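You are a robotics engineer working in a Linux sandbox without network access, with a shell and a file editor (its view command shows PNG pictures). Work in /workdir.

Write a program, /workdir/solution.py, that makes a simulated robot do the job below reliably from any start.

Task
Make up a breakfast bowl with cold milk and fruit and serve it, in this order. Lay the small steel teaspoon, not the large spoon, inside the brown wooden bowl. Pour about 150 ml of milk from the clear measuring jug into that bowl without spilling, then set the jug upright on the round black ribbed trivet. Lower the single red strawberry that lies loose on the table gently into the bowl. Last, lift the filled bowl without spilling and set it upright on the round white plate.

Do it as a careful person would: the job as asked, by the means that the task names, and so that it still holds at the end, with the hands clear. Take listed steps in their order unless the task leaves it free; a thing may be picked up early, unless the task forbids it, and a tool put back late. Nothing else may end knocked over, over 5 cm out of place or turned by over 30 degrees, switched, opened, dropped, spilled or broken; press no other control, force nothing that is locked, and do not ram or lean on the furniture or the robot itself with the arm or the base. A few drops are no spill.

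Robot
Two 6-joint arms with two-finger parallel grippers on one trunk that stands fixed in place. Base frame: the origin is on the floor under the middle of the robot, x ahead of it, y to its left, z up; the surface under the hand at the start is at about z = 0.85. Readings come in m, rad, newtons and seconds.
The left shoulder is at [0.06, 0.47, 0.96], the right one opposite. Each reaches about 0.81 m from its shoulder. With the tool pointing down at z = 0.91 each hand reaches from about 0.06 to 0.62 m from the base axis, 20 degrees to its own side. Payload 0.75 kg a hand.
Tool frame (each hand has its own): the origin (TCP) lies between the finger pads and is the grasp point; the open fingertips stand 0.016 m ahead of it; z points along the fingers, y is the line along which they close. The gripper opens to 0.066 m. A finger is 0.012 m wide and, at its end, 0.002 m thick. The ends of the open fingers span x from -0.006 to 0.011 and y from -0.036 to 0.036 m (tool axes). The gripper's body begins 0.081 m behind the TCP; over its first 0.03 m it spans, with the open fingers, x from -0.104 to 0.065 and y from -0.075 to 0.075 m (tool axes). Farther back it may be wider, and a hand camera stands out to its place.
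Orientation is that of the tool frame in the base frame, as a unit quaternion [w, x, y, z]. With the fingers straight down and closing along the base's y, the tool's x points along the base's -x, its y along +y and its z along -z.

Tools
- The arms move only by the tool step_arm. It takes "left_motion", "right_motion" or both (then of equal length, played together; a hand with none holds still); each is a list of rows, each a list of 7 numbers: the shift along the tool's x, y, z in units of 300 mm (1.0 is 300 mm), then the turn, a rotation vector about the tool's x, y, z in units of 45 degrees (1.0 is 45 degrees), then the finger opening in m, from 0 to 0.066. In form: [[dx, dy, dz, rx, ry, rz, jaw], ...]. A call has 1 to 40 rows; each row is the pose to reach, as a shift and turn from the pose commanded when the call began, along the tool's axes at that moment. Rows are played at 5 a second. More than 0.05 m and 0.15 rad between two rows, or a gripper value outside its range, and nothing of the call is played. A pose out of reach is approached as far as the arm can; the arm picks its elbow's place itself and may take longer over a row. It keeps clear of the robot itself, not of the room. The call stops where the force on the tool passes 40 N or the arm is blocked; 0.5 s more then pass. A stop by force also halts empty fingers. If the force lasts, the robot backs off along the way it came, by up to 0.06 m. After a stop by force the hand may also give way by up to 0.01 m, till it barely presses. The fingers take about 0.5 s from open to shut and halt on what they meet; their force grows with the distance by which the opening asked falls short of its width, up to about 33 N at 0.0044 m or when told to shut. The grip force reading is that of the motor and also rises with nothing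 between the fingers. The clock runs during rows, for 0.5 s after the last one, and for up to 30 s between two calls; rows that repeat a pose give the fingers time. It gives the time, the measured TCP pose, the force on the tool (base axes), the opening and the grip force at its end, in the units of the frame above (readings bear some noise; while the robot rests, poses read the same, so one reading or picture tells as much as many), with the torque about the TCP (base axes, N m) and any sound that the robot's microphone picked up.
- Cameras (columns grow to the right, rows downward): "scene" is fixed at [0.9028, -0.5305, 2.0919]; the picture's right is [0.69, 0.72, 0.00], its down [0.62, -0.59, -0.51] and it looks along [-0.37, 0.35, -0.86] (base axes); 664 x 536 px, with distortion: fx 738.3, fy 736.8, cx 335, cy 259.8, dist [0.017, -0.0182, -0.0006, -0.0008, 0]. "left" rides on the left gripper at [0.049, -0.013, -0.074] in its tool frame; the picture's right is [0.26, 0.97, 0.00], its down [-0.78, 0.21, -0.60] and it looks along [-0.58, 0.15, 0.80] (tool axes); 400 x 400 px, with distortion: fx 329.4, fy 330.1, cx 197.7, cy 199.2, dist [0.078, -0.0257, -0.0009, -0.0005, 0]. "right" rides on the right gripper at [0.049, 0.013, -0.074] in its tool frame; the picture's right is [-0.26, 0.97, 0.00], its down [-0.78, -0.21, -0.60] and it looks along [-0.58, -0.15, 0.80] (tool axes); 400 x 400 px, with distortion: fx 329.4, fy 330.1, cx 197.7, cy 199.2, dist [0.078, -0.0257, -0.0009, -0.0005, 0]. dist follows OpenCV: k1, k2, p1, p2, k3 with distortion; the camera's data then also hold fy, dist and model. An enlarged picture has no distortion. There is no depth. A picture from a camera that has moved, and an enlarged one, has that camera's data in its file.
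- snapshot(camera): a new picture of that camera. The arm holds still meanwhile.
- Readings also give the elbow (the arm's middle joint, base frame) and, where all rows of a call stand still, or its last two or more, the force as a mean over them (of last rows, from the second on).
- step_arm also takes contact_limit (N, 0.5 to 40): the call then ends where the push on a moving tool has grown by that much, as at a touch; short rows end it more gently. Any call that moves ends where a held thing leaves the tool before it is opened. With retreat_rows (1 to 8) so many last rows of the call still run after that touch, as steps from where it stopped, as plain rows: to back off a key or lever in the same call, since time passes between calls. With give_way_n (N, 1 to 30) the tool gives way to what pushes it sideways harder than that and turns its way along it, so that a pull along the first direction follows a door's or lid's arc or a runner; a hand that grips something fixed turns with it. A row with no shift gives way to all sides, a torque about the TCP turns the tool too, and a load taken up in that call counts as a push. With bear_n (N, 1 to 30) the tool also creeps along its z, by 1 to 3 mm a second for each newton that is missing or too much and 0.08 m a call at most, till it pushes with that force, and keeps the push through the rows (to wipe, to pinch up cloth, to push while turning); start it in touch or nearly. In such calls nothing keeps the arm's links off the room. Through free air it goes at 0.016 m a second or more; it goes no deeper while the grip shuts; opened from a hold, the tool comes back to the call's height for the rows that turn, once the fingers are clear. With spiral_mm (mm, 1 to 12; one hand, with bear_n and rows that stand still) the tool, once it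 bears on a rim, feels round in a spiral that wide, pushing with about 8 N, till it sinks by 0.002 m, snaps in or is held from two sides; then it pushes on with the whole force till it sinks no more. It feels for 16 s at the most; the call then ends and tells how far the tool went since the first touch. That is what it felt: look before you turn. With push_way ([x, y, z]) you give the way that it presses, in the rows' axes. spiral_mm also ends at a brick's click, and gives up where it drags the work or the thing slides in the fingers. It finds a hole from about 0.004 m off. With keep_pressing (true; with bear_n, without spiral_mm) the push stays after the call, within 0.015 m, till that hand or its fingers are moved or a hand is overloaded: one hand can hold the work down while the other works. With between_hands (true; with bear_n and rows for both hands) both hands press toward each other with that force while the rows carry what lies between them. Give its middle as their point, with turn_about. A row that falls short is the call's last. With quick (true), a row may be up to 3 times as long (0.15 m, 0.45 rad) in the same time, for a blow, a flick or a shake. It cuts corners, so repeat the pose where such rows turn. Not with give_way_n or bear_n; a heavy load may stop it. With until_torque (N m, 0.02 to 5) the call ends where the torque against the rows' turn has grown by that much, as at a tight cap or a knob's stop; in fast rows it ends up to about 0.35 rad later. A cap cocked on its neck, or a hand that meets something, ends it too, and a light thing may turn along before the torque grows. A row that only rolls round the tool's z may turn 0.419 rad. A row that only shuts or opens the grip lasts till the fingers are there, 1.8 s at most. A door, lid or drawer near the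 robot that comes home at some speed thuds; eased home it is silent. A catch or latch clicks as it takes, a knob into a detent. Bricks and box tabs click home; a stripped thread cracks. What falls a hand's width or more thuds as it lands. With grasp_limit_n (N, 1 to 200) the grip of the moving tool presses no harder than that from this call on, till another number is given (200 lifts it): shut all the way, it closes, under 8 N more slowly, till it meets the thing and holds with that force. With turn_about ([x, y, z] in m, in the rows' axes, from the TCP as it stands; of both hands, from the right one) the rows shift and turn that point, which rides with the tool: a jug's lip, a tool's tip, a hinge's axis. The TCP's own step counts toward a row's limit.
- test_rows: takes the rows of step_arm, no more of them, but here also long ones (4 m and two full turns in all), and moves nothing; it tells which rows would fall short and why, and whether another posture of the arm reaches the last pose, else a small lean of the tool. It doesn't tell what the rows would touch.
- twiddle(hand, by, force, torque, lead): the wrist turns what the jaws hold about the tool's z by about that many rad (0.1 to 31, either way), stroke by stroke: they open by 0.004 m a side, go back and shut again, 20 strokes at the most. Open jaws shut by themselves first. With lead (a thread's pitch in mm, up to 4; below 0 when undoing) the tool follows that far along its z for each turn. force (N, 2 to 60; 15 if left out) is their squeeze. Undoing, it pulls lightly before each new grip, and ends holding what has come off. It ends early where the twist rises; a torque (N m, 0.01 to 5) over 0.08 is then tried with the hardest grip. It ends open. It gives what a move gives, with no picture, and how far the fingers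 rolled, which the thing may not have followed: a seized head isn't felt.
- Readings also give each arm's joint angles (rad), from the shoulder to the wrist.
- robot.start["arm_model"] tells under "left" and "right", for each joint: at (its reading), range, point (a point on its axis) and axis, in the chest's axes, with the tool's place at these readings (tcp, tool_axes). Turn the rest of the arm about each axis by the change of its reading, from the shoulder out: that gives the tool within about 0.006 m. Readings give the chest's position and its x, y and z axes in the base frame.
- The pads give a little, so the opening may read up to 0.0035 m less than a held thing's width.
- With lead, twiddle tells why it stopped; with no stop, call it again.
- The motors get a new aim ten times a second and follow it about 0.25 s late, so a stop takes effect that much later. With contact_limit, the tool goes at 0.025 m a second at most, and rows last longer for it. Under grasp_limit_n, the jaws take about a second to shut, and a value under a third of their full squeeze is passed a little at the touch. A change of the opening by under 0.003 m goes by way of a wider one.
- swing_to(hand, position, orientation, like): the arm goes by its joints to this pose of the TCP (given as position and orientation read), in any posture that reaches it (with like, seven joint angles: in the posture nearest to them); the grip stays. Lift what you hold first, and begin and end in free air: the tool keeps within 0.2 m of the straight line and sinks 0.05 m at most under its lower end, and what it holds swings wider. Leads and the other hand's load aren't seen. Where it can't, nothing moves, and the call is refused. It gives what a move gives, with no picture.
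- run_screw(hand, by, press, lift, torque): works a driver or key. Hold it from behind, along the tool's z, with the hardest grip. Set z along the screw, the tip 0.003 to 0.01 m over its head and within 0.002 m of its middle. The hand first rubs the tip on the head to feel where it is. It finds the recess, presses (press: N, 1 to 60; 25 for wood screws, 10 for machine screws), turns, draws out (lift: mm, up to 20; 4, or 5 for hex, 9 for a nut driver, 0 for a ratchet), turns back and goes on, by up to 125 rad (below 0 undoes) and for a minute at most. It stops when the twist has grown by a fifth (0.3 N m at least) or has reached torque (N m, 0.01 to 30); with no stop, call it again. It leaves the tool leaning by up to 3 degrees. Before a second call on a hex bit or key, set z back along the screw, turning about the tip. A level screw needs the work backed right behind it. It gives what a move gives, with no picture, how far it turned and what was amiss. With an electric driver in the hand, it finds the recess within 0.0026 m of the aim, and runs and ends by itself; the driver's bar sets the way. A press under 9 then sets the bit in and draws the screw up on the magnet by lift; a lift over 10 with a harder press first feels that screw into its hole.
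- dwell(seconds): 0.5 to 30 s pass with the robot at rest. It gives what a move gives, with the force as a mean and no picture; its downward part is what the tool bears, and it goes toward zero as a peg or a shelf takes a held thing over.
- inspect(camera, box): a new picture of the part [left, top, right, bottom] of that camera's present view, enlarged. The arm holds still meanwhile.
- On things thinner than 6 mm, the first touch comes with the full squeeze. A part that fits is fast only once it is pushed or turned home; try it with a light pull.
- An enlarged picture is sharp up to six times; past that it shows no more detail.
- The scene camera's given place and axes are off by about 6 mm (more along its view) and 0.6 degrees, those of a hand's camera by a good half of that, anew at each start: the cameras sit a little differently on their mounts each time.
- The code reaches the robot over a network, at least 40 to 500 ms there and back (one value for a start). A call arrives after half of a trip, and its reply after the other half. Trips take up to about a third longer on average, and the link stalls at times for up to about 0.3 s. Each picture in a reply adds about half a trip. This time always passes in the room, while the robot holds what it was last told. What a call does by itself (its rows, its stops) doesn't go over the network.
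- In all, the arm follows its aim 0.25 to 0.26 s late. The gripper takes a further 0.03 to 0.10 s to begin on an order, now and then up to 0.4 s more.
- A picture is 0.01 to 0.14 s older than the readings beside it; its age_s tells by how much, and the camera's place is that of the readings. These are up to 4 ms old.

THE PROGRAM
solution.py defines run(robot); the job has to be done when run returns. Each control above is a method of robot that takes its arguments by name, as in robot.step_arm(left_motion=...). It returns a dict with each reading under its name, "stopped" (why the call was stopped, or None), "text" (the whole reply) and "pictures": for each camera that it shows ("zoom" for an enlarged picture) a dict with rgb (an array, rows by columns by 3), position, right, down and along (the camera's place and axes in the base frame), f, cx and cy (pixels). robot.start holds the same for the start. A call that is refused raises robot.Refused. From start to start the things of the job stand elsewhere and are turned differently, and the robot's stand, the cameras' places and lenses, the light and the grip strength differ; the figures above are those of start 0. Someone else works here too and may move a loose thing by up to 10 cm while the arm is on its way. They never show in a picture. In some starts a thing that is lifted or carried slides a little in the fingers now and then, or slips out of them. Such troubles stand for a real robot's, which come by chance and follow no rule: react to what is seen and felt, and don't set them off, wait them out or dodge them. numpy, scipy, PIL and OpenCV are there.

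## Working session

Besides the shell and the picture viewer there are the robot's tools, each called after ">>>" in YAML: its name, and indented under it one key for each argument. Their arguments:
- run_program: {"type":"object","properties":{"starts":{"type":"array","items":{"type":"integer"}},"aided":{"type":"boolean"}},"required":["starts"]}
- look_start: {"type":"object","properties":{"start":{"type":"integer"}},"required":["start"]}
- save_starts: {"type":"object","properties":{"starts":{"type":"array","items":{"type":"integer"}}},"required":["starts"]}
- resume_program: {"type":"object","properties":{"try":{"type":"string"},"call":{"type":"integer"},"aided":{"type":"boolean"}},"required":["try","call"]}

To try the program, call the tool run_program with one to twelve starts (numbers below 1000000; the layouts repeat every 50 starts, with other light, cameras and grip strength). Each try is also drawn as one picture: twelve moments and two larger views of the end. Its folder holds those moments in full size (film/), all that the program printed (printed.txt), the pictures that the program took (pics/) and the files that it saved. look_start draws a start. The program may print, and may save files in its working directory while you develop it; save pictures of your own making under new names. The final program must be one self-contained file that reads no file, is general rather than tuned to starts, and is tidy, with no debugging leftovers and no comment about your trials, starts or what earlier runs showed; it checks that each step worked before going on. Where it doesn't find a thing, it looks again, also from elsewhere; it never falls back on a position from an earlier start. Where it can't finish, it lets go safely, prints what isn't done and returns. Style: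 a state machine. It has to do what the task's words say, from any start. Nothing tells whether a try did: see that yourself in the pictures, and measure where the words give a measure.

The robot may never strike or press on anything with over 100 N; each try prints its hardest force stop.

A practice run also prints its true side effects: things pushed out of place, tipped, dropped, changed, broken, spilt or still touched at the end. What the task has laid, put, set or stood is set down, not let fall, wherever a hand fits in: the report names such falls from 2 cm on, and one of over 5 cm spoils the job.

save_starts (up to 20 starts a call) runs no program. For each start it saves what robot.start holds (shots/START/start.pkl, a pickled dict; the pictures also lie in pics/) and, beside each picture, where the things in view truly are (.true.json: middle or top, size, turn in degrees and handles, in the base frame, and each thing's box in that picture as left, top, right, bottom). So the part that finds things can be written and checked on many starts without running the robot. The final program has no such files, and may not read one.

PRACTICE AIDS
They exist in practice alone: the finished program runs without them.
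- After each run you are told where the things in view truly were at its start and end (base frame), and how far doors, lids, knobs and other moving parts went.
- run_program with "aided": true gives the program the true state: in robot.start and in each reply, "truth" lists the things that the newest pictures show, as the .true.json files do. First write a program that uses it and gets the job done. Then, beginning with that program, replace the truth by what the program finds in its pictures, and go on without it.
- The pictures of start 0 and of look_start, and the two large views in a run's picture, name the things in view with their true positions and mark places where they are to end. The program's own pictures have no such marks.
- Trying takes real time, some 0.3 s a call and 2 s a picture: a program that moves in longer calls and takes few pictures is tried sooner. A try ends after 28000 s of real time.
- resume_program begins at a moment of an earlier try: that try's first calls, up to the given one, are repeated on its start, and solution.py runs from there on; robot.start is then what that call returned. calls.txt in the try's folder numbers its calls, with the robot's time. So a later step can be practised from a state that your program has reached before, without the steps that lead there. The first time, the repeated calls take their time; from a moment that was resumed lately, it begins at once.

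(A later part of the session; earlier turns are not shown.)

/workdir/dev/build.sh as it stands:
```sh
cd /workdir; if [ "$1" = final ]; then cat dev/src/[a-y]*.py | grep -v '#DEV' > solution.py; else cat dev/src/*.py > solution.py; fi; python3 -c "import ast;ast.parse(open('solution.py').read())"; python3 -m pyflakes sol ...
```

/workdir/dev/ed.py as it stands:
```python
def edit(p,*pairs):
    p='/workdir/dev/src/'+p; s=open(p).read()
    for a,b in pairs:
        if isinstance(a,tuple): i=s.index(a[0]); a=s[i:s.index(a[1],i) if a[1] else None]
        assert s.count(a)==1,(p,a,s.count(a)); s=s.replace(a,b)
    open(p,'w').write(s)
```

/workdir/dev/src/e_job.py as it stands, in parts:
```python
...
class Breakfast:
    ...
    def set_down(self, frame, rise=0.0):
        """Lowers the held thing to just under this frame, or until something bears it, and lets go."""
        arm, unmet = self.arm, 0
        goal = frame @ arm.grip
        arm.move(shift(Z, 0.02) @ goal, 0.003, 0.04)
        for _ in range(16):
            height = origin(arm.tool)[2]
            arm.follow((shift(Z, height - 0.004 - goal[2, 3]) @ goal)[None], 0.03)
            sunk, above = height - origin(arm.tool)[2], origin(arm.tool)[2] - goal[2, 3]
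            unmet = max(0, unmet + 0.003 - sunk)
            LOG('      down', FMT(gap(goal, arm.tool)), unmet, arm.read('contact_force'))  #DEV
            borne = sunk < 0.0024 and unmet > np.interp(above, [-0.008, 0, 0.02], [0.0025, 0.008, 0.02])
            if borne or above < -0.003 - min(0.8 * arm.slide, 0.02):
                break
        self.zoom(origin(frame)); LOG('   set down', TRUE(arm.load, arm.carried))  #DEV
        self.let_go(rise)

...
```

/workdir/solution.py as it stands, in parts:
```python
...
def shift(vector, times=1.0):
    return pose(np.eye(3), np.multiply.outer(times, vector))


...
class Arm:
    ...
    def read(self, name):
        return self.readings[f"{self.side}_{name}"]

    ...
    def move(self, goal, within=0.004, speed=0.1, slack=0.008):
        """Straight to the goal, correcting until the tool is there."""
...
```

```bash
cd /workdir && python3 - <<'E'
exec(open('dev/ed.py').read())
edit('e_job.py',
("""        goal = frame @ arm.grip
        arm.move(shift(Z, 0.02) @ goal, 0.003, 0.04)
""","""        goal = frame @ arm.grip
        patience = [0.0025, 0.008, 0.02 if isinstance(arm.load, Vessel) else 0.036]  # A vessel may hang low.
        arm.move(shift(Z, 0.02) @ goal, 0.003, 0.04)
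"""),
("np.interp(above, [-0.008, 0, 0.02], [0.0025, 0.008, 0.02])","np.interp(above, [-0.008, 0, 0.02], patience)"))
E
sh dev/build.sh final; grep -nE "DEV|LOG|KEEP|TRUE|FMT|debug|open\(|pickle|truth|start [0-9]|trial|earlier run" solution.py; awk 'length>120' solution.py | wc -l; python3 -m pycodestyle --max-line-length=120 solution.py 2>&1 | head; grep -n "#" solution.py; md5sum solution.py; cp solution.py dev/old/solution_v21_final.py; sed -n 368,462p solution.py
```

```text
1722 solution.py
866:    trials = np.mgrid[-12:13:1.5, -12:13:1.5, -18:19:3].reshape(3, -1).T / 1000 @ view.pose[:3, :3].T
867:    uv = view.project(points - trials[:, None])
869:    offset = trials[np.argmax(np.clip(np.nan_to_num(contrast), -0.3, 0.3).mean(1))]
0
python3.13: No module named pycodestyle
28:# ---------------------------------------------------------------- geometry
30:# Frames are 4 x 4 matrices, twists a shift and a rotation vector; all may come in stacks.
117:# ---------------------------------------------------------------- pictures
347:# ---------------------------------------------------------------- the things and how they are found
602:    RETAKES = 0  # The open fingers have no room beside it in the bowl.
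738:# ---------------------------------------------------------------- arms
852:# The three edges that outline a fingertip in the hand camera; y counts from the pad outward.
937:    # -- seeing
971:    # -- moving
1083:# ---------------------------------------------------------------- planning
1087:TIGHT = 10  # The cost of a way that may brush something.
1269:# ---------------------------------------------------------------- the job
1304:    CLEAR = 1.13  # A sighting that counts less than this calls for a look from elsewhere.
1350:    # -- the states
1446:    # -- where things are to go
1482:    # -- seeing
1567:    # -- pouring
1609:    # -- handling
1642:            if grip[2, 2] > -0.7:  # A hand that lies this flat sees too little counter to tell where it is.
1695:        patience = [0.0025, 0.008, 0.02 if isinstance(arm.load, Vessel) else 0.036]  # A vessel may hang low.
f207c75f92e2dcbd0f5a8b9acaeca8d5  solution.py
    """Tool poses that close along each spot's y, leaning about it, with this point of the pads on the spot."""
    return combine(spots, turn(Y, rad(leans)), turn(Z, [0, np.pi]), turn(Y, np.pi), shift(pad, -1))


class Thing:
    """A thing of the job, resting on the counter or on one of its bases. Its origin is where it rests.

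    In its frame: GRIPS are the tool poses to hold it by, HULL is points on its outside, POSTS are
    upright tubes (top's middle, inner and outer radius) that the hands keep off, and TOP is the
    surface (radius, height) on which other things rest, within SEAT of its middle. JAWS are the
    openings to take and to leave it; held with FORCE, its width reads within WIDTH. SURE is the
    least score of a sighting; one far from the thing's last place counts only FAR times its score.
    If it has fallen into its place, up to RETAKES attempts are made to set it down properly.
    """

    name = ""
    GRIPS = HULL = POSTS = TOP = SEAT = JAWS = WIDTH = None
    FORCE = 200
    SPEED = 0.12
    SURE, FAR = 0.35, 0.7
    RETAKES = 3
    SEARCH = [(0.003, 10, [0]), (0.001, 4, [0]), (0.0003, 4, [0])]

    def __init__(self, *bases):
        self.bases, self.guests, self.frame = bases, [], None
        self.doubted = False
        self.retakes = 0
        for base in bases:
            base.guests.append(self)

    @property
    def place(self):
        return origin(self.frame)

    @property
    def posts(self):
        posts = np.array(self.POSTS)
        return np.c_[apply(self.frame, posts[:, :3]), posts[:, 3:]]

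    def lies_on(self, base, within=0.06):
        known = base in self.bases and self.frame is not None and base.frame is not None
        return known and apart(self.place, base.place) < within

    def was_set_on(self, base, within):
        """Whether it lies on the base, and did not merely fall there."""
        return self.lies_on(base, within) and not self.retakes

    @property
    def contents(self):
        return [guest for guest in self.guests if guest.lies_on(self)]

    def put(self, frame):
        """Notes that the thing, with all that lies on it, is now at this frame."""
        for guest in self.contents:
            guest.frame = frame @ inverse(self.frame) @ guest.frame
        self.frame, self.doubted = frame, False

    def weight(self, frame):
        """What a sighting at this frame counts: more where the thing is expected, unless that is in doubt."""
        if self.frame is None:
            return 1 / self.SURE
        if apart(apply(frame, np.array(self.POSTS)[:, :3]), self.posts[:, :3]).max() < 0.025:
            return (0.87 if self.doubted else 1.22) / self.SURE
        return (self.FAR if apart(origin(frame), self.place) > 0.15 else 1) / self.SURE

    def ground(self, places, points):
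        """The height under each point of what a thing at that place lies on: the counter or a base."""
        heights = np.full(points.shape[:-1], TABLE)
        for base in self.bases:
            if base.frame is not None:
                top = base.place[2] + np.interp(apart(points, base.place), *np.transpose(base.TOP), right=-1)
                heights = np.maximum(heights, top * (apart(places, base.place) < base.SEAT))
        return heights

    def resting(self, frames):
        """These frames, set level and let down onto what is under them."""
        heights = np.minimum(self.ground(origin(frames), origin(frames)), TABLE + 0.02)
        return shift(Z, heights) @ shift(origin(frames) * (1, 1, 0)) @ turn(Z, bearing(frames[..., 0]))

    def fit(self, view, frame):
        """The frame that fits the picture best near the given one, and how sure that is."""
        for cell, count, yaws in self.SEARCH:
            places = origin(frame) + offsets(cell, count)
            frames = self.resting(combine(shift(places), turn(Z, bearing(frame[:, 0]) + rad(yaws))))
            scores = self.score(view, frames, cell)
            best = np.argmax(scores + self.preference(view, frames))
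            frame = frames[best]
        return frame, scores[best]

    def preference(self, view, frames):
        """What decides between frames of a like score."""
        return 0

    def evidence(self, view):
        """Points on the thing at its frame, and how well the picture bears them out: about 1 if it does."""
```

```bash
cd /workdir && sed -i 's/\btrials\b/guesses/g' dev/src/c_arm.py && sh dev/build.sh final && grep -n "guesses" solution.py && md5sum solution.py && cp solution.py dev/old/solution_v21_final.py
```

```text
1722 solution.py
866:    guesses = np.mgrid[-12:13:1.5, -12:13:1.5, -18:19:3].reshape(3, -1).T / 1000 @ view.pose[:3, :3].T
867:    uv = view.project(points - guesses[:, None])
869:    offset = guesses[np.argmax(np.clip(np.nan_to_num(contrast), -0.3, 0.3).mean(1))]
1502:        def guesses():
1509:        for guess in guesses():
9bb2d96e77f5c349510ccb9a943f817b  solution.py
```

>>> run_program:
  starts: [224,225,226,227,228,229,230,231,232,233,234,235]
  aided: false

```text
start 224: the program ran to its end; ended at 637 s after 344 calls; force stops 0; side effects: none; picture: runs/050_start224/film.png
truly, at the start (base frame, m): teaspoon middle [0.269, -0.037, 0.857], turned 63.0 degrees; wooden bowl middle [0.465, -0.013, 0.882], turned -80.0 degrees; measuring jug middle [0.292, 0.195, 0.922], turned 95.0 degrees; trivet top [0.601, 0.263, 0.868], turned 112.0 degrees; strawberry middle [0.326, -0.209, 0.863], turned -131.0 degrees; side plate middle [0.496, -0.225, 0.86], turned -3.0 degrees; trivet middle [0.601, 0.263, 0.859], turned 112.0 degrees
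truly, at the end (base frame, m): teaspoon middle [0.513, -0.213, 0.898], turned -167.0 degrees; wooden bowl middle [0.498, -0.221, 0.888], turned -93.0 degrees; measuring jug middle [0.599, 0.271, 0.94], turned 108.0 degrees; strawberry middle [0.514, -0.234, 0.876], turned -138.0 degrees; side plate middle [0.496, -0.225, 0.86], turned -3.0 degrees
truly, parts that move: kitchen scale tare button slides from 0 (shut) to 2 (open) mm: -0 at the start, -0 to -0 on the way, -0 at the end; left hot plate heat dial turns from 210 (shut) to 0 (open) degrees: 210 at the start, 210 to 210 on the way, 210 at the end
While trying to lay the teaspoon in the bowl: the teaspoon slipped out of the fingers.
While trying to pour the milk: the jug seems to hang low in the fingers.
While trying to set the bowl on the plate: the wooden bowl seems to hang low in the fingers.
Breakfast is served, with about 149 ml of milk.

start 225: the program ran to its end; ended at 441 s after 309 calls; force stops 0; side effects: none; picture: runs/050_start225/film.png
truly, at the start (base frame, m): teaspoon middle [0.342, 0.034, 0.857], turned 133.0 degrees; wooden bowl middle [0.557, 0.027, 0.882], turned 96.0 degrees; measuring jug middle [0.321, 0.214, 0.922], turned 104.0 degrees; trivet top [0.603, 0.274, 0.868], turned 151.0 degrees; strawberry middle [0.271, -0.137, 0.863], turned -171.0 degrees; side plate middle [0.409, -0.273, 0.86], turned -91.0 degrees; trivet middle [0.603, 0.274, 0.859], turned 151.0 degrees
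truly, at the end (base frame, m): teaspoon middle [0.429, -0.289, 0.9], turned 127.0 degrees; wooden bowl middle [0.407, -0.271, 0.888], turned 60.0 degrees; measuring jug middle [0.594, 0.263, 0.94], turned -151.0 degrees; trivet top [0.603, 0.274, 0.868], turned 151.0 degrees; strawberry middle [0.392, -0.252, 0.884], turned 140.0 degrees; side plate middle [0.409, -0.273, 0.86], turned -91.0 degrees
truly, parts that move: kitchen scale tare button slides from 0 (shut) to 2 (open) mm: -0 at the start, -0 to -0 on the way, -0 at the end; left hot plate heat dial turns from 210 (shut) to 0 (open) degrees: 210 at the start, 210 to 210 on the way, 210 at the end; right hot plate heat dial turns from 210 (shut) to 0 (open) degrees: 210 at the start, 210 to 210 on the way, 210 at the end
Breakfast is served, with about 151 ml of milk.

start 226: the program ran to its end; ended at 379 s after 278 calls; force stops 0; side effects: none; picture: runs/050_start226/film.png
truly, at the start (base frame, m): teaspoon middle [0.326, 0.048, 0.857], turned 97.0 degrees; wooden bowl middle [0.48, -0.058, 0.882], turned -78.0 degrees; measuring jug middle [0.408, 0.273, 0.922], turned -102.0 degrees; trivet top [0.707, 0.26, 0.868], turned 174.0 degrees; strawberry middle [0.295, -0.209, 0.863], turned 11.0 degrees; side plate middle [0.547, -0.301, 0.86], turned -20.0 degrees
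truly, at the end (base frame, m): teaspoon middle [0.56, -0.32, 0.899], turned 118.0 degrees; wooden bowl middle [0.545, -0.302, 0.888], turned -105.0 degrees; measuring jug middle [0.694, 0.227, 0.94], turned -133.0 degrees; trivet top [0.707, 0.26, 0.868], turned 174.0 degrees; strawberry middle [0.517, -0.307, 0.877], turned -19.0 degrees; side plate middle [0.547, -0.301, 0.86], turned -20.0 degrees
truly, parts that move: kitchen scale tare button slides from 0 (shut) to 2 (open) mm: -0 at the start, -0 to -0 on the way, -0 at the end; left hot plate heat dial turns from 210 (shut) to 0 (open) degrees: 210 at the start, 210 to 210 on the way, 210 at the end
While trying to set the jug on the trivet: the jug seems to hang low in the fingers.
Breakfast is served, with about 146 ml of milk.

start 227: the program ran to its end; ended at 374 s after 263 calls; force stops 0; side effects: none; picture: runs/050_start227/film.png
truly, at the start (base frame, m): teaspoon middle [0.278, 0.013, 0.857], turned 135.0 degrees; wooden bowl middle [0.45, -0.03, 0.882], turned -90.0 degrees; measuring jug middle [0.358, 0.31, 0.922], turned 79.0 degrees; trivet top [0.659, 0.2, 0.868], turned -24.0 degrees; strawberry middle [0.294, -0.123, 0.863], turned -162.0 degrees; side plate middle [0.434, -0.304, 0.86], turned -94.0 degrees
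truly, at the end (base frame, m): teaspoon middle [0.45, -0.331, 0.901], turned 108.0 degrees; wooden bowl middle [0.437, -0.304, 0.888], turned -123.0 degrees; measuring jug middle [0.667, 0.217, 0.94], turned 78.0 degrees; trivet top [0.659, 0.2, 0.868], turned -24.0 degrees; strawberry middle [0.436, -0.282, 0.888], turned 160.0 degrees; side plate middle [0.434, -0.304, 0.86], turned -94.0 degrees
truly, parts that move: kitchen scale tare button slides from 0 (shut) to 2 (open) mm: -0 at the start, -0 to -0 on the way, -0 at the end; left hot plate heat dial turns from 210 (shut) to 0 (open) degrees: 210 at the start, 210 to 210 on the way, 210 at the end; dial turns from 0 (shut) to 355 (open) degrees: 0 at the start, 0 to 0 on the way, 0 at the end
Breakfast is served, with about 138 ml of milk.

start 228: the program ran to its end; ended at 482 s after 317 calls; force stops 0; side effects: none; picture: runs/050_start228/film.png
truly, at the start (base frame, m): teaspoon middle [0.31, -0.02, 0.857], turned -90.0 degrees; wooden bowl middle [0.519, 0.007, 0.882], turned -91.0 degrees; measuring jug middle [0.372, 0.235, 0.922], turned -31.0 degrees; trivet top [0.663, 0.236, 0.868], turned 53.0 degrees; strawberry middle [0.308, -0.148, 0.863], turned -3.0 degrees; side plate middle [0.512, -0.249, 0.86], turned 164.0 degrees
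truly, at the end (base frame, m): teaspoon middle [0.54, -0.23, 0.9], turned -139.0 degrees; wooden bowl middle [0.516, -0.246, 0.888], turned -109.0 degrees; measuring jug middle [0.668, 0.216, 0.94], turned -120.0 degrees; trivet top [0.663, 0.236, 0.868], turned 53.0 degrees; strawberry middle [0.497, -0.266, 0.882], turned 43.0 degrees; side plate middle [0.512, -0.249, 0.86], turned 164.0 degrees
truly, parts that move: kitchen scale tare button slides from 0 (shut) to 2 (open) mm: -0 at the start, -0 to -0 on the way, -0 at the end; left hot plate heat dial turns from 210 (shut) to 0 (open) degrees: 210 at the start, 210 to 210 on the way, 210 at the end; right hot plate heat dial turns from 210 (shut) to 0 (open) degrees: 210 at the start, 210 to 210 on the way, 210 at the end
While trying to pour the milk: the jug seems to hang low in the fingers.
While trying to set the bowl on the plate: the wooden bowl seems to hang low in the fingers.
Breakfast is served, with about 149 ml of milk.

start 229: the program ran to its end; ended at 380 s after 275 calls; force stops 0; side effects: none; picture: runs/050_start229/film.png
truly, at the start (base frame, m): teaspoon middle [0.28, 0.03, 0.857], turned -87.0 degrees; wooden bowl middle [0.389, 0.056, 0.882], turned -92.0 degrees; measuring jug middle [0.433, 0.242, 0.922], turned -93.0 degrees; trivet top [0.643, 0.21, 0.868], turned 60.0 degrees; strawberry middle [0.248, -0.141, 0.863], turned 55.0 degrees; side plate middle [0.446, -0.247, 0.86], turned -44.0 degrees; trivet middle [0.643, 0.21, 0.859], turned 60.0 degrees
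truly, at the end (base frame, m): teaspoon middle [0.452, -0.233, 0.898], turned -132.0 degrees; wooden bowl middle [0.443, -0.248, 0.888], turned -164.0 degrees; measuring jug middle [0.633, 0.196, 0.94], turned -158.0 degrees; strawberry middle [0.455, -0.233, 0.877], turned -69.0 degrees; side plate middle [0.446, -0.247, 0.86], turned -45.0 degrees
truly, parts that move: kitchen scale tare button slides from 0 (shut) to 2 (open) mm: -0 at the start, -0 to -0 on the way, -0 at the end; left hot plate heat dial turns from 210 (shut) to 0 (open) degrees: 210 at the start, 210 to 210 on the way, 210 at the end
While trying to set the jug on the trivet: the jug seems to hang low in the fingers.
Breakfast is served, with about 155 ml of milk.

start 230: the program ran to its end; ended at 441 s after 276 calls; force stops 0; side effects: none; picture: runs/050_start230/film.png
truly, at the start (base frame, m): teaspoon middle [0.288, -0.028, 0.857], turned -33.0 degrees; wooden bowl middle [0.522, -0.032, 0.882], turned -168.0 degrees; measuring jug middle [0.315, 0.232, 0.922], turned 56.0 degrees; trivet top [0.556, 0.256, 0.868], turned -31.0 degrees; strawberry middle [0.263, -0.286, 0.863], turned 47.0 degrees; side plate middle [0.429, -0.28, 0.86], turned 172.0 degrees; trivet middle [0.556, 0.256, 0.859], turned -31.0 degrees
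truly, at the end (base frame, m): teaspoon middle [0.434, -0.257, 0.899], turned -123.0 degrees; wooden bowl middle [0.43, -0.278, 0.888], turned 177.0 degrees; measuring jug middle [0.57, 0.261, 0.94], turned 43.0 degrees; trivet top [0.556, 0.256, 0.868], turned -31.0 degrees; strawberry middle [0.446, -0.266, 0.876], turned -47.0 degrees; side plate middle [0.429, -0.28, 0.86], turned 172.0 degrees
truly, parts that move: kitchen scale tare button slides from 0 (shut) to 2 (open) mm: -0 at the start, -0 to -0 on the way, -0 at the end; left hot plate heat dial turns from 210 (shut) to 0 (open) degrees: 210 at the start, 210 to 210 on the way, 210 at the end; dial turns from 0 (shut) to 355 (open) degrees: 0 at the start, 0 to 0 on the way, 0 at the end; right hot plate heat dial turns from 210 (shut) to 0 (open) degrees: 210 at the start, 210 to 210 on the way, 210 at the end
Breakfast is served, with about 146 ml of milk.

start 231: the program ran to its end; ended at 502 s after 284 calls; force stops 0; side effects: none; picture: runs/050_start231/film.png
truly, at the start (base frame, m): teaspoon middle [0.297, -0.144, 0.857], turned 1.0 degrees; wooden bowl middle [0.405, -0.026, 0.882], turned 81.0 degrees; measuring jug middle [0.316, 0.283, 0.922], turned 4.0 degrees; trivet top [0.663, 0.212, 0.868], turned 108.0 degrees; strawberry middle [0.322, -0.235, 0.863], turned 86.0 degrees; side plate middle [0.508, -0.277, 0.86], turned -172.0 degrees
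truly, at the end (base frame, m): teaspoon middle [0.405, -0.002, 0.893], turned -89.0 degrees; wooden bowl middle [0.405, -0.026, 0.882], turned 82.0 degrees; measuring jug middle [0.571, 0.126, 0.934], turned 26.0 degrees; trivet top [0.663, 0.212, 0.868], turned 108.0 degrees; strawberry middle [0.322, -0.235, 0.863], turned 86.0 degrees; side plate middle [0.508, -0.277, 0.86], turned -172.0 degrees
truly, parts that move: kitchen scale tare button slides from 0 (shut) to 2 (open) mm: -0 at the start, -0 to -0 on the way, -0 at the end; left hot plate heat dial turns from 210 (shut) to 0 (open) degrees: 210 at the start, 210 to 210 on the way, 210 at the end; dial turns from 0 (shut) to 355 (open) degrees: 0 at the start, 0 to 0 on the way, 0 at the end
While trying to pour the milk: the jug seems to hang low in the fingers.
While trying to pour the milk: the jug slipped out of the fingers.
While trying to pick up the jug: there is no way to hold the jug that will do.
While trying to pick up the jug: the fingers did not close on the jug.
While trying to pick up the jug: there is no way to hold the jug that will do.
While trying to pick up the jug: the fingers did not close on the jug.
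While trying to pick up the jug: there is no way to hold the jug that will do.
While trying to pick up the jug: the fingers did not close on the jug.
While trying to pick up the jug: there is no way to hold the jug that will do.
While trying to pick up the jug: the fingers did not close on the jug.
Not done: pick up the jug; pour the milk; set the jug on the trivet; pick up the strawberry; lower the strawberry into the bowl; lift the bowl; set the bowl on the plate.

start 232: the program ran to its end; ended at 447 s after 291 calls; force stops 0; side effects: none; picture: runs/050_start232/film.png
truly, at the start (base frame, m): teaspoon middle [0.279, -0.035, 0.857], turned 81.0 degrees; wooden bowl middle [0.426, 0.0, 0.882], turned -94.0 degrees; measuring jug middle [0.396, 0.28, 0.922], turned -38.0 degrees; trivet top [0.652, 0.272, 0.868], turned 33.0 degrees; strawberry middle [0.266, -0.153, 0.863], turned -147.0 degrees; side plate middle [0.449, -0.233, 0.86], turned -84.0 degrees
truly, at the end (base frame, m): teaspoon middle [0.436, -0.265, 0.901], turned 75.0 degrees; wooden bowl middle [0.448, -0.235, 0.888], turned -112.0 degrees; measuring jug middle [0.661, 0.293, 0.94], turned 83.0 degrees; trivet top [0.652, 0.272, 0.868], turned 33.0 degrees; strawberry middle [0.46, -0.211, 0.88], turned -132.0 degrees; side plate middle [0.449, -0.233, 0.86], turned -84.0 degrees
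truly, parts that move: kitchen scale tare button slides from 0 (shut) to 2 (open) mm: -0 at the start, -0 to -0 on the way, -0 at the end; left hot plate heat dial turns from 210 (shut) to 0 (open) degrees: 210 at the start, 210 to 210 on the way, 210 at the end; dial turns from 0 (shut) to 355 (open) degrees: 0 at the start, 0 to 0 on the way, 0 at the end
While trying to pick up the teaspoon: the teaspoon is no longer where it was.
Breakfast is served, with about 146 ml of milk.

start 233: the program ran to its end; ended at 357 s after 283 calls; force stops 0; side effects: none; picture: runs/050_start233/film.png
truly, at the start (base frame, m): teaspoon middle [0.282, 0.102, 0.857], turned 2.0 degrees; wooden bowl middle [0.45, 0.057, 0.882], turned -90.0 degrees; measuring jug middle [0.325, 0.362, 0.922], turned 72.0 degrees; trivet top [0.561, 0.346, 0.868], turned 176.0 degrees; strawberry middle [0.296, -0.075, 0.863], turned -19.0 degrees; side plate middle [0.463, -0.151, 0.86], turned 7.0 degrees; trivet middle [0.561, 0.346, 0.859], turned 176.0 degrees
truly, at the end (base frame, m): teaspoon middle [0.473, -0.176, 0.9], turned 89.0 degrees; wooden bowl middle [0.464, -0.15, 0.888], turned -102.0 degrees; measuring jug middle [0.574, 0.357, 0.94], turned 63.0 degrees; trivet top [0.561, 0.346, 0.868], turned 176.0 degrees; strawberry middle [0.47, -0.119, 0.881], turned -92.0 degrees; side plate middle [0.463, -0.151, 0.86], turned 7.0 degrees
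truly, parts that move: kitchen scale tare button slides from 0 (shut) to 2 (open) mm: -0 at the start, -0 to -0 on the way, -0 at the end; left hot plate heat dial turns from 210 (shut) to 0 (open) degrees: 210 at the start, 210 to 210 on the way, 210 at the end; dial turns from 0 (shut) to 355 (open) degrees: 0 at the start, 0 to 0 on the way, 0 at the end
Breakfast is served, with about 146 ml of milk.

start 234: the program ran to its end; ended at 597 s after 368 calls; force stops 8, the hardest at 40 N; side effects: none; picture: runs/050_start234/film.png
truly, at the start (base frame, m): teaspoon middle [0.28, -0.011, 0.857], turned -74.0 degrees; wooden bowl middle [0.446, -0.011, 0.882], turned -10.0 degrees; measuring jug middle [0.309, 0.21, 0.922], turned 52.0 degrees; trivet top [0.535, 0.24, 0.868], turned -98.0 degrees; strawberry middle [0.251, -0.206, 0.863], turned 163.0 degrees; side plate middle [0.426, -0.319, 0.86], turned -120.0 degrees; trivet middle [0.535, 0.24, 0.859], turned -98.0 degrees
truly, at the end (base frame, m): teaspoon middle [0.468, -0.318, 0.901], turned 167.0 degrees; wooden bowl middle [0.436, -0.319, 0.888], turned -43.0 degrees; measuring jug middle [0.547, 0.245, 0.94], turned 14.0 degrees; trivet top [0.535, 0.24, 0.868], turned -98.0 degrees; strawberry middle [0.409, -0.308, 0.88], turned -15.0 degrees; side plate middle [0.426, -0.319, 0.86], turned -120.0 degrees
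truly, parts that move: kitchen scale tare button slides from 0 (shut) to 2 (open) mm: -0 at the start, -0 to -0 on the way, -0 at the end; left hot plate heat dial turns from 210 (shut) to 0 (open) degrees: 210 at the start, 210 to 210 on the way, 210 at the end; right hot plate heat dial turns from 210 (shut) to 0 (open) degrees: 210 at the start, 210 to 210 on the way, 210 at the end; dial turns from 0 (shut) to 355 (open) degrees: 0 at the start, 0 to 0 on the way, 0 at the end
While trying to pick up the teaspoon: the teaspoon is no longer where it was.
While trying to pour the milk: the arm is held up.
Breakfast is served, with about 140 ml of milk.

start 235: the program ran to its end; ended at 445 s after 308 calls; force stops 0; side effects: none; picture: runs/050_start235/film.png
truly, at the start (base frame, m): teaspoon middle [0.318, 0.018, 0.857], turned 91.0 degrees; wooden bowl middle [0.447, 0.013, 0.882], turned 22.0 degrees; measuring jug middle [0.31, 0.277, 0.922], turned -19.0 degrees; trivet top [0.701, 0.232, 0.868], turned -156.0 degrees; strawberry middle [0.295, -0.159, 0.863], turned -60.0 degrees; side plate middle [0.485, -0.243, 0.86], turned -130.0 degrees
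truly, at the end (base frame, m): teaspoon middle [0.472, -0.266, 0.901], turned 66.0 degrees; wooden bowl middle [0.486, -0.239, 0.888], turned -6.0 degrees; measuring jug middle [0.704, 0.249, 0.94], turned 104.0 degrees; strawberry middle [0.501, -0.213, 0.88], turned -116.0 degrees; side plate middle [0.485, -0.243, 0.86], turned -130.0 degrees
truly, parts that move: kitchen scale tare button slides from 0 (shut) to 2 (open) mm: -0 at the start, -0 to -0 on the way, -0 at the end; left hot plate heat dial turns from 210 (shut) to 0 (open) degrees: 210 at the start, 210 to 210 on the way, 210 at the end; dial turns from 0 (shut) to 355 (open) degrees: 0 at the start, 0 to 0 on the way, 0 at the end
While trying to pick up the teaspoon: the teaspoon is no longer where it was.
Breakfast is served, with about 153 ml of milk.
```

View /workdir/runs/050_start231/film.png

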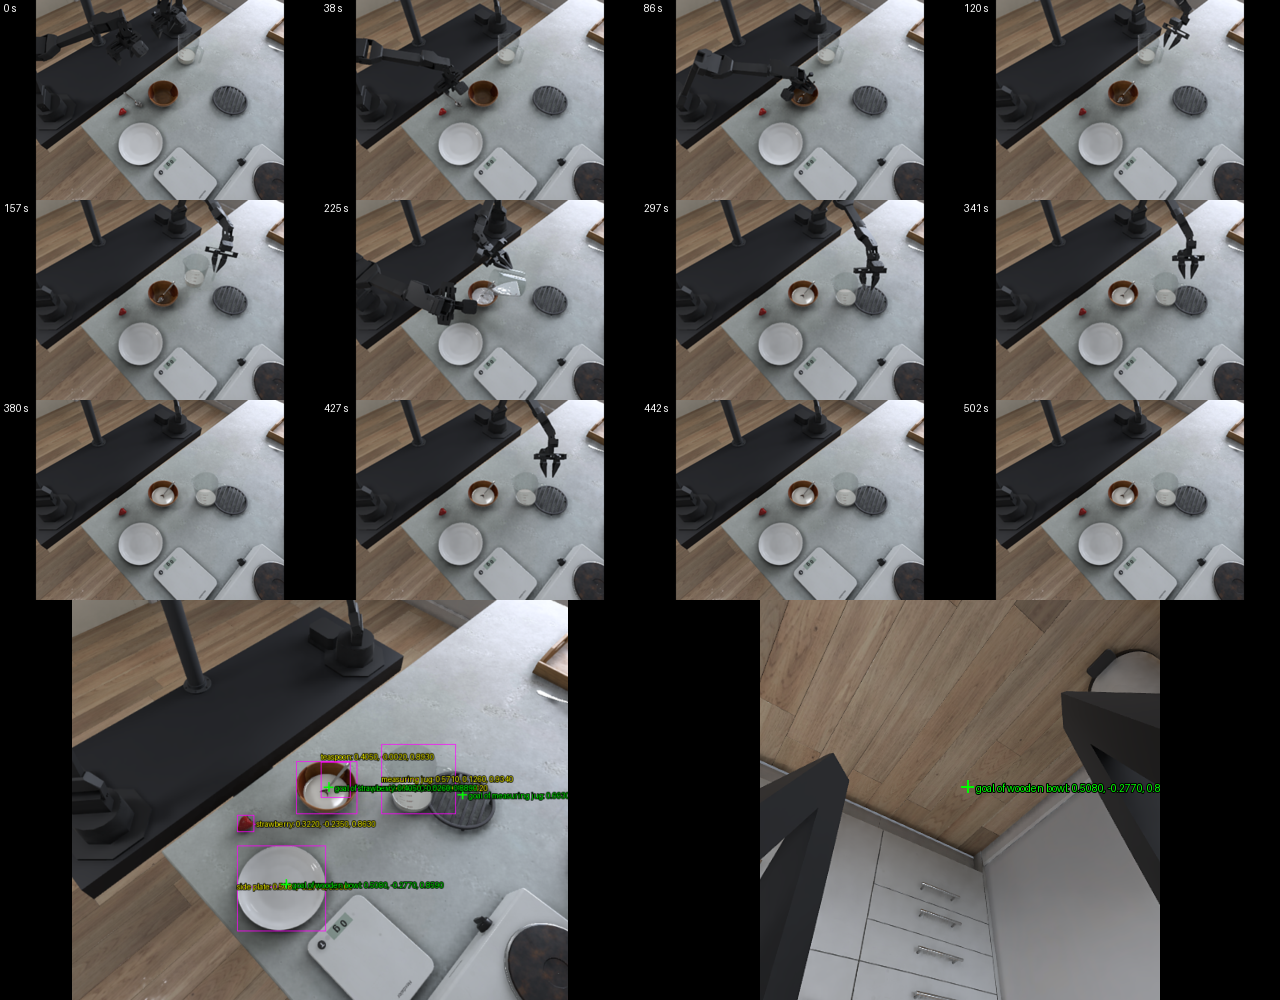

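```bash
cd /workdir; md5sum solution.py; ls runs/050_start231 runs/050_start231/film; ls runs/050_start231/pics | grep -v json | wc -l; ls runs/050_start231/pics | grep -v json | tail -5; head -5 runs/050_start234/calls.txt; grep -n -i -E "stop|force" runs/050_start234/calls.txt | cut -c1-220 | head -30
```

```text
9bb2d96e77f5c349510ccb9a943f817b  solution.py
runs/050_start231:
calls.txt
film
film.png
pics
printed.txt
solution.py

runs/050_start231/film:
00_0s.png
01_38s.png
02_86s.png
03_120s.png
04_157s.png
05_225s.png
06_297s.png
07_341s.png
08_380s.png
09_427s.png
10_442s.png
11_502s.png
152
304_zoom.png
309_left.png
310_zoom.png
313_left.png
314_zoom.png
1 0.1 s snapshot
2 0.5 s snapshot
3 6.1 s step_arm
4 11.3 s step_arm
5 11.5 s inspect
```

```bash
cd /workdir && cat dev/mont.py; ls runs/050_start231/pics | grep -v json | tr '\n' ' ' | sed 's/.png//g' | cut -c600-; awk '{printf "%s:%s:%s ", $1,$2,substr($4,1,4)}' runs/050_start231/calls.txt | cut -c1500-3400
```

```text
import sys
from PIL import Image, ImageDraw
def mont(files,out='/tmp/m.png',cols=3,w=None,labels=None):
    ims=[Image.open(f).convert('RGB') if isinstance(f,str) else Image.fromarray(f) for f in files]
    if w: ims=[i.resize((w,int(i.height*w/i.width)),Image.LANCZOS) for i in ims]
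    W=max(i.width for i in ims);H=max(i.height for i in ims)
    rows=(len(ims)+cols-1)//cols
    M=Image.new('RGB',(W*min(cols,len(ims)),H*rows))
    d=ImageDraw.Draw(M)
    for k,i in enumerate(ims):
        M.paste(i,(W*(k%cols),H*(k//cols)))
        lab=labels[k] if labels else (files[k].split('/')[-1] if isinstance(files[k],str) else '')
        d.text((W*(k%cols)+3,H*(k//cols)+3),str(lab),fill=(255,255,0))
    M.save(out)
if __name__=='__main__':
    mont(sys.argv[3:],cols=int(sys.argv[1]),w=int(sys.argv[2]) or None)
3_right 145_zoom 146_right 148_zoom 149_right 152_zoom 153_right 155_zoom 156_right 158_zoom 159_right 162_zoom 163_right 165_zoom 166_right 170_zoom 171_right 178_scene 179_zoom 180_zoom 181_scene 182_zoom 183_scene 184_zoom 185_zoom 186_scene 187_zoom 189_left 193_left 194_zoom 199_left 200_zoom 205_left 206_zoom 213_scene 214_zoom 215_zoom 216_scene 217_zoom 218_scene 219_zoom 220_zoom 221_scene 222_zoom 224_left 226_left 233_left 234_zoom 237_left 238_zoom 240_left 241_zoom 248_scene 249_zoom 250_zoom 251_scene 252_zoom 253_scene 254_zoom 255_zoom 256_scene 257_zoom 259_left 261_left 268_left 269_zoom 272_left 273_zoom 275_left 276_zoom 283_scene 284_zoom 285_zoom 286_scene 287_zoom 288_scene 289_zoom 290_zoom 291_scene 292_zoom 294_left 296_left 303_left 304_zoom 309_left 310_zoom 313_left 314_zoom 
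112:194.8:step 113:195.3:insp 114:196.1:snap 115:198.8:step 116:199.3:insp 117:200.0:snap 118:202.8:step 119:203.4:insp 120:204.1:snap 121:206.7:step 122:207.2:insp 123:207.9:snap 124:210.4:step 125:210.9:insp 126:211.6:snap 127:214.0:step 128:214.5:insp 129:215.2:snap 130:217.8:step 131:218.3:insp 132:219.0:snap 133:221.6:step 134:222.1:insp 135:222.8:snap 136:225.3:step 137:225.8:insp 138:226.5:snap 139:229.0:step 140:229.5:insp 141:230.2:snap 142:233.4:step 143:237.4:dwel 144:237.9:insp 145:238.6:snap 146:243.3:step 147:248.0:step 148:250.8:step 149:256.4:step 150:258.8:step 151:259.3:snap 152:260.2:insp 153:260.9:insp 154:261.9:snap 155:262.6:insp 156:263.5:snap 157:264.2:insp 158:264.9:insp 159:265.7:snap 160:266.5:insp 161:277.1:step 162:277.6:snap 163:280.9:step 164:282.4:step 165:283.0:snap 166:284.1:insp 167:286.4:step 168:287.9:step 169:289.5:step 170:291.1:step 171:291.6:snap 172:292.7:insp 173:295.3:step 174:296.9:step 175:298.5:step 176:298.9:snap 177:299.9:insp 178:303.4:step 179:305.5:step 180:308.1:step 181:313.7:step 182:315.9:step 183:316.3:snap 184:317.1:insp 185:317.8:insp 186:318.7:snap 187:319.4:insp 188:320.3:snap 189:321.2:insp 190:321.9:insp 191:322.9:snap 192:323.6:insp 193:332.5:step 194:333.0:snap 195:337.7:step 196:338.2:snap 197:341.4:step 198:343.0:step 199:344.6:step 200:346.2:step 201:347.8:step 202:348.4:snap 203:349.6:insp 204:351.8:step 205:353.4:step 206:353.9:snap 207:355.0:insp 208:357.6:step 209:358.1:snap 210:359.1:insp 211:362.6:step 212:364.8:step 213:367.4:step 214:373.4:step 215:375.6:step 216:376.1:snap 217:376.8:insp 218:377.6:insp 219:378.5:snap 220:379.3:insp 221:380.1:snap 222:380.9:insp 223:381.6:insp 224:382.5:snap 225:383.2:insp 226:391.9:step 227:392.4:snap 228:397.6:step 229:398.1:snap 230:400.8:step 231:402.4:step 232:404.0:step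 233:405.7:step 234:407.3:step 235:407.8:snap 236:408.9:insp 237:411.2:step 238:412.8:s
```

View /workdir/runs/050_start234/film.png

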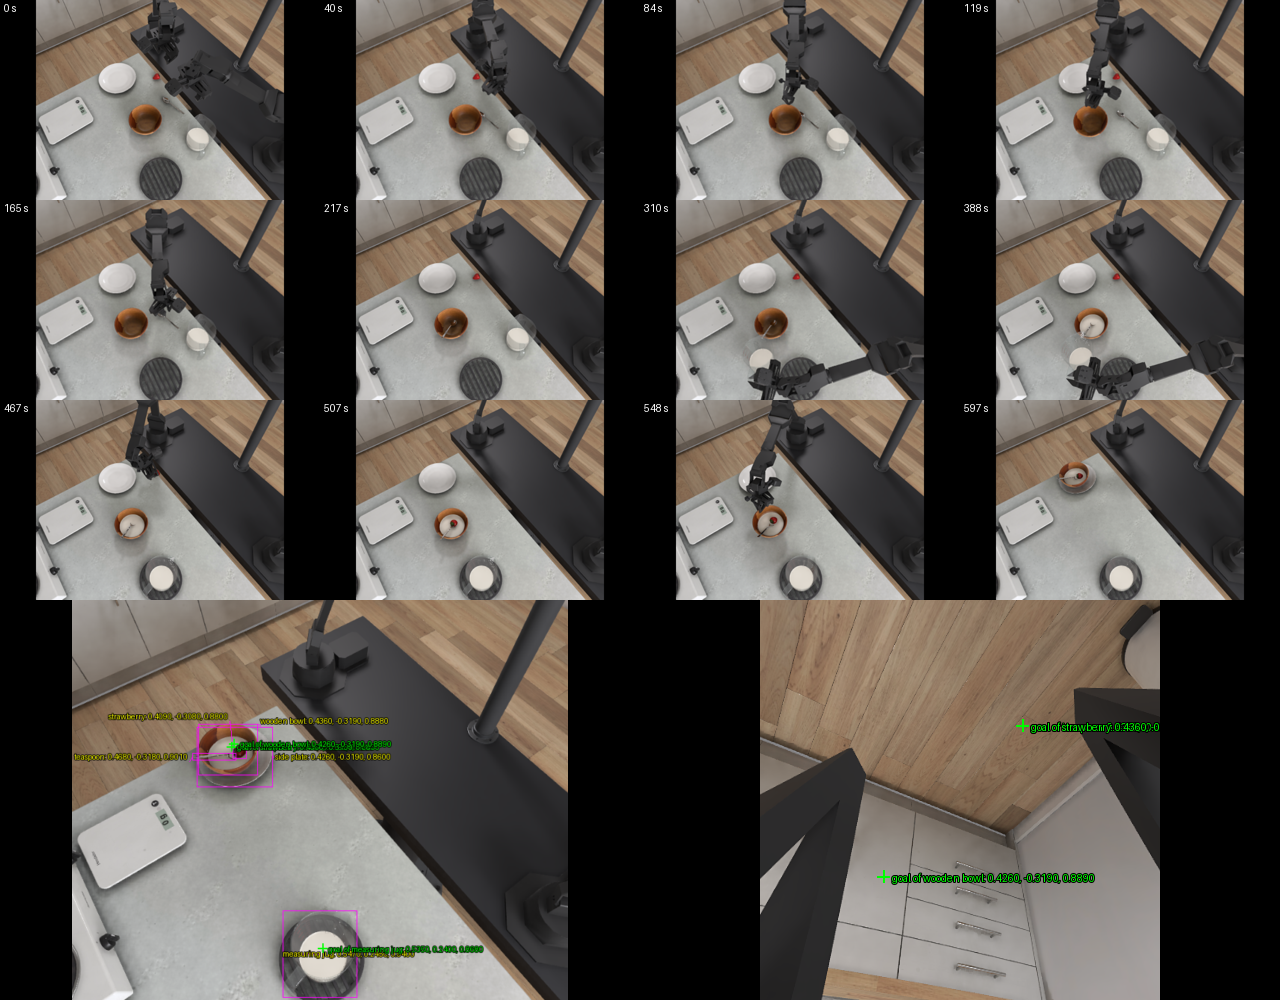

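```bash
cd /workdir && P=runs/050_start231/pics; python3 dev/mont.py 4 400 $P/165_zoom.png $P/170_zoom.png $P/171_right.png $P/180_zoom.png $P/193_left.png $P/199_left.png $P/205_left.png $P/206_zoom.png; awk '$2>225 && $2<345 {printf "%s:%s:%s ", $1,$2,substr($4,1,4)}' runs/050_start234/calls.txt; echo; python3 - <<'E'
import json,glob
for f in sorted(glob.glob('runs/050_start234/pics/*.json'))[60:63]:
    print(f,list(json.load(open(f)).keys()))
E
ls runs/050_start234/pics | grep -v json | tr '\n' ' ' | sed 's/.png//g' | cut -c500-1100
```

```text
137:236.3:step 138:237.4:step 139:237.7:snap 140:245.5:step 141:248.8:step 142:249.0:snap 143:251.6:step 144:253.2:step 145:254.6:step 146:254.8:snap 147:255.6:insp 148:257.9:step 149:258.2:snap 150:258.9:insp 151:261.0:step 152:262.3:step 153:263.6:step 154:265.0:step 155:265.2:snap 156:266.1:insp 157:269.2:step 158:271.5:step 159:273.0:step 160:273.3:snap 161:274.3:insp 162:278.1:step 163:278.3:insp 164:282.0:step 165:282.2:insp 166:285.9:step 167:286.1:insp 168:286.8:snap 169:287.2:insp 170:292.2:step 171:292.4:snap 172:295.3:step 173:297.5:step 174:299.8:step 175:302.1:step 176:304.9:step 177:309.6:step 178:309.9:snap 179:310.8:insp 180:312.8:step 181:313.0:insp 182:314.7:step 183:315.0:insp 184:316.8:step 185:318.1:step 186:319.6:step 187:321.0:step 188:322.3:step 189:322.5:insp 190:323.2:snap 191:323.6:insp 192:328.8:step 193:329.0:snap 194:331.5:step 195:333.7:step 196:336.7:step 197:340.2:step 198:341.7:step 199:342.0:insp 200:342.3:snap 201:344.2:step 
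runs/050_start234/pics/154_zoom.json ['position', 'right', 'down', 'along', 'f', 'cx', 'cy', 'age_s']
runs/050_start234/pics/155_zoom.json ['position', 'right', 'down', 'along', 'f', 'cx', 'cy', 'age_s']
runs/050_start234/pics/156_scene.json ['position', 'right', 'down', 'along', 'f', 'cx', 'cy', 'fy', 'dist', 'model', 'age_s']
om 126_right 127_zoom 132_scene 139_right 140_zoom 153_scene 154_zoom 155_zoom 156_scene 157_zoom 158_zoom 159_scene 160_zoom 164_left 168_left 172_left 173_zoom 175_left 176_zoom 182_left 183_zoom 187_scene 188_zoom 190_zoom 192_zoom 194_zoom 195_left 196_zoom 199_right 207_scene 208_zoom 210_zoom 212_zoom 218_zoom 219_left 220_zoom 223_right 229_zoom 230_right 233_zoom 234_right 237_zoom 238_right 240_zoom 241_right 243_zoom 244_right 246_zoom 247_right 249_zoom 250_right 252_zoom 253_right 256_zoom 257_right 259_zoom 260_right 262_zoom 263_right 266_zoom 267_right 271_scene 272_zoom 274_zoom
```

View /tmp/m.png

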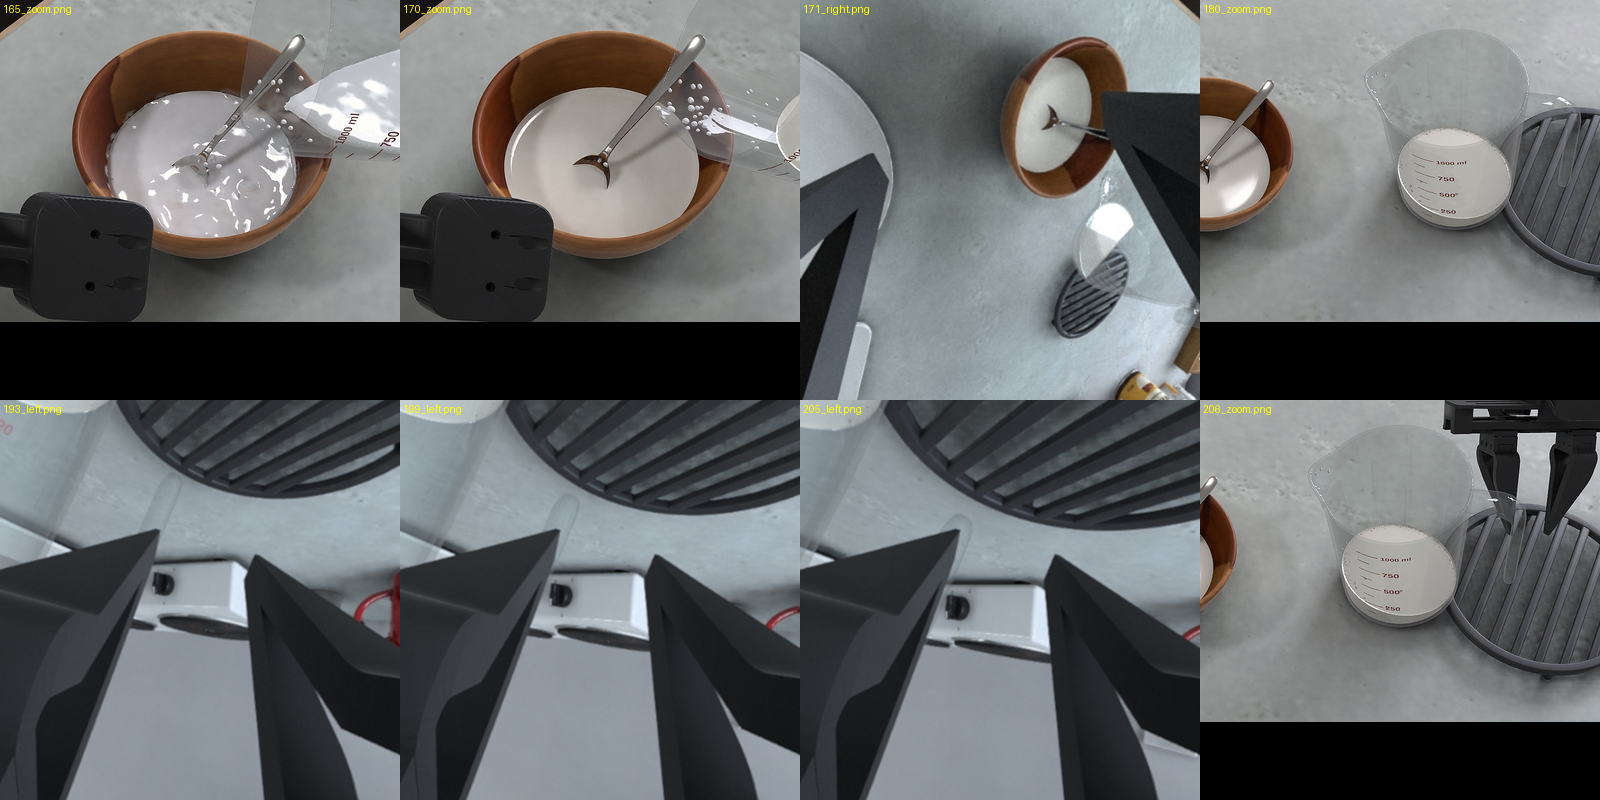

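```bash
cd /workdir && cat > dev/probe_look.py <<'E'
def run(robot):
    s = robot.start
    print(s['stopped']); 
    for k in ('left_joint angles','left_contact_force','left_torque','left_position','left_opening','right_position','right_contact_force','left_elbow','right_elbow'): print(k, s.get(k))
    r = robot.snapshot(camera='scene')
    for t in r.get('truth', []):
        if t['name'] in ('measuring jug','trivet','wooden bowl'): print({k:t[k] for k in t if k in ('name','centre','yaw','tilt')})
    robot.snapshot(camera='left'); robot.snapshot(camera='right')
E
cp dev/probe_look.py solution.py
```

```text
(no output)
```

>>> resume_program:
  try: "050_start234"
  call: 173
  aided: true

```text
start 234: the program ran to its end; ended at 299 s after 3 calls; force stops 2, the hardest at 40 N; side effects: measuring jug is still touched; picture: runs/051_start234/film.png
truly, at the start (base frame, m): teaspoon middle [0.28, -0.011, 0.857], turned -74.0 degrees; wooden bowl middle [0.446, -0.011, 0.882], turned -10.0 degrees; measuring jug middle [0.309, 0.21, 0.922], turned 52.0 degrees; trivet top [0.535, 0.24, 0.868], turned -98.0 degrees; strawberry middle [0.251, -0.206, 0.863], turned 163.0 degrees; side plate middle [0.426, -0.319, 0.86], turned -120.0 degrees; trivet middle [0.535, 0.24, 0.859], turned -98.0 degrees
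truly, at the end (base frame, m): teaspoon middle [0.531, -0.019, 0.893], turned -149.0 degrees; wooden bowl middle [0.509, -0.032, 0.882], turned -8.0 degrees; measuring jug middle [0.636, 0.097, 0.937], turned 43.0 degrees; strawberry middle [0.251, -0.206, 0.863], turned 163.0 degrees; side plate middle [0.426, -0.319, 0.86], turned -120.0 degrees; trivet middle [0.535, 0.24, 0.859], turned -98.0 degrees; left hot plate heat dial middle [0.878, -0.04, 0.893], turned to 210.0 degrees (shut 210.0, open 0.0); enamel milk pot middle [0.943, 0.322, 0.9], turned -115.0 degrees; kitchen scale tare button middle [0.664, -0.305, 0.869], slid to -0.0 (shut 0.0, open 0.002); dial middle [1.026, 0.185, 0.898], turned to 0.0 degrees (shut 0.0, open 355.0); kitchen timer middle [1.026, 0.185, 0.867], turned -102.0 degrees; kitchen scale middle [0.75, -0.25, 0.859], turned -90.0 degrees
truly, parts that move: kitchen scale tare button slides from 0 (shut) to 2 (open) mm: -0 at the start, -0 to -0 on the way, -0 at the end; left hot plate heat dial turns from 210 (shut) to 0 (open) degrees: 210 at the start, 210 to 210 on the way, 210 at the end; right hot plate heat dial turns from 210 (shut) to 0 (open) degrees: 210 at the start, 210 to 210 on the way, 210 at the end; dial turns from 0 (shut) to 355 (open) degrees: 0 at the start, 0 to 0 on the way, 0 at the end
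stopped in row 8 (left hand): the force on the tool passed its limit at 40 N (the readings are from after the stop); the commanded pose is now the measured one
left_joint angles [0.424, 0.705, 0.0, 1.084, 0.705, 0.353, -1.012]
left_contact_force [-20.5, 5.8, -2.0]
left_torque [0.0, -0.46, 0.32]
left_position [0.6834, 0.1392, 0.9928]
left_opening 0.0091
right_position [0.4158, -0.209, 1.0895]
right_contact_force [-3.8, -1.7, -2.3]
left_elbow [0.2789, 0.3709, 1.1499]
right_elbow [0.144, -0.4291, 1.2508]
{'name': 'wooden bowl', 'centre': [0.509, -0.032, 0.882], 'yaw': -8.0, 'tilt': 0}
{'name': 'measuring jug', 'centre': [0.636, 0.097, 0.937], 'yaw': 43.0, 'tilt': 16}
{'name': 'trivet', 'yaw': -98.0}
{'name': 'trivet', 'centre': [0.535, 0.24, 0.859], 'yaw': -98.0, 'tilt': 0}
```

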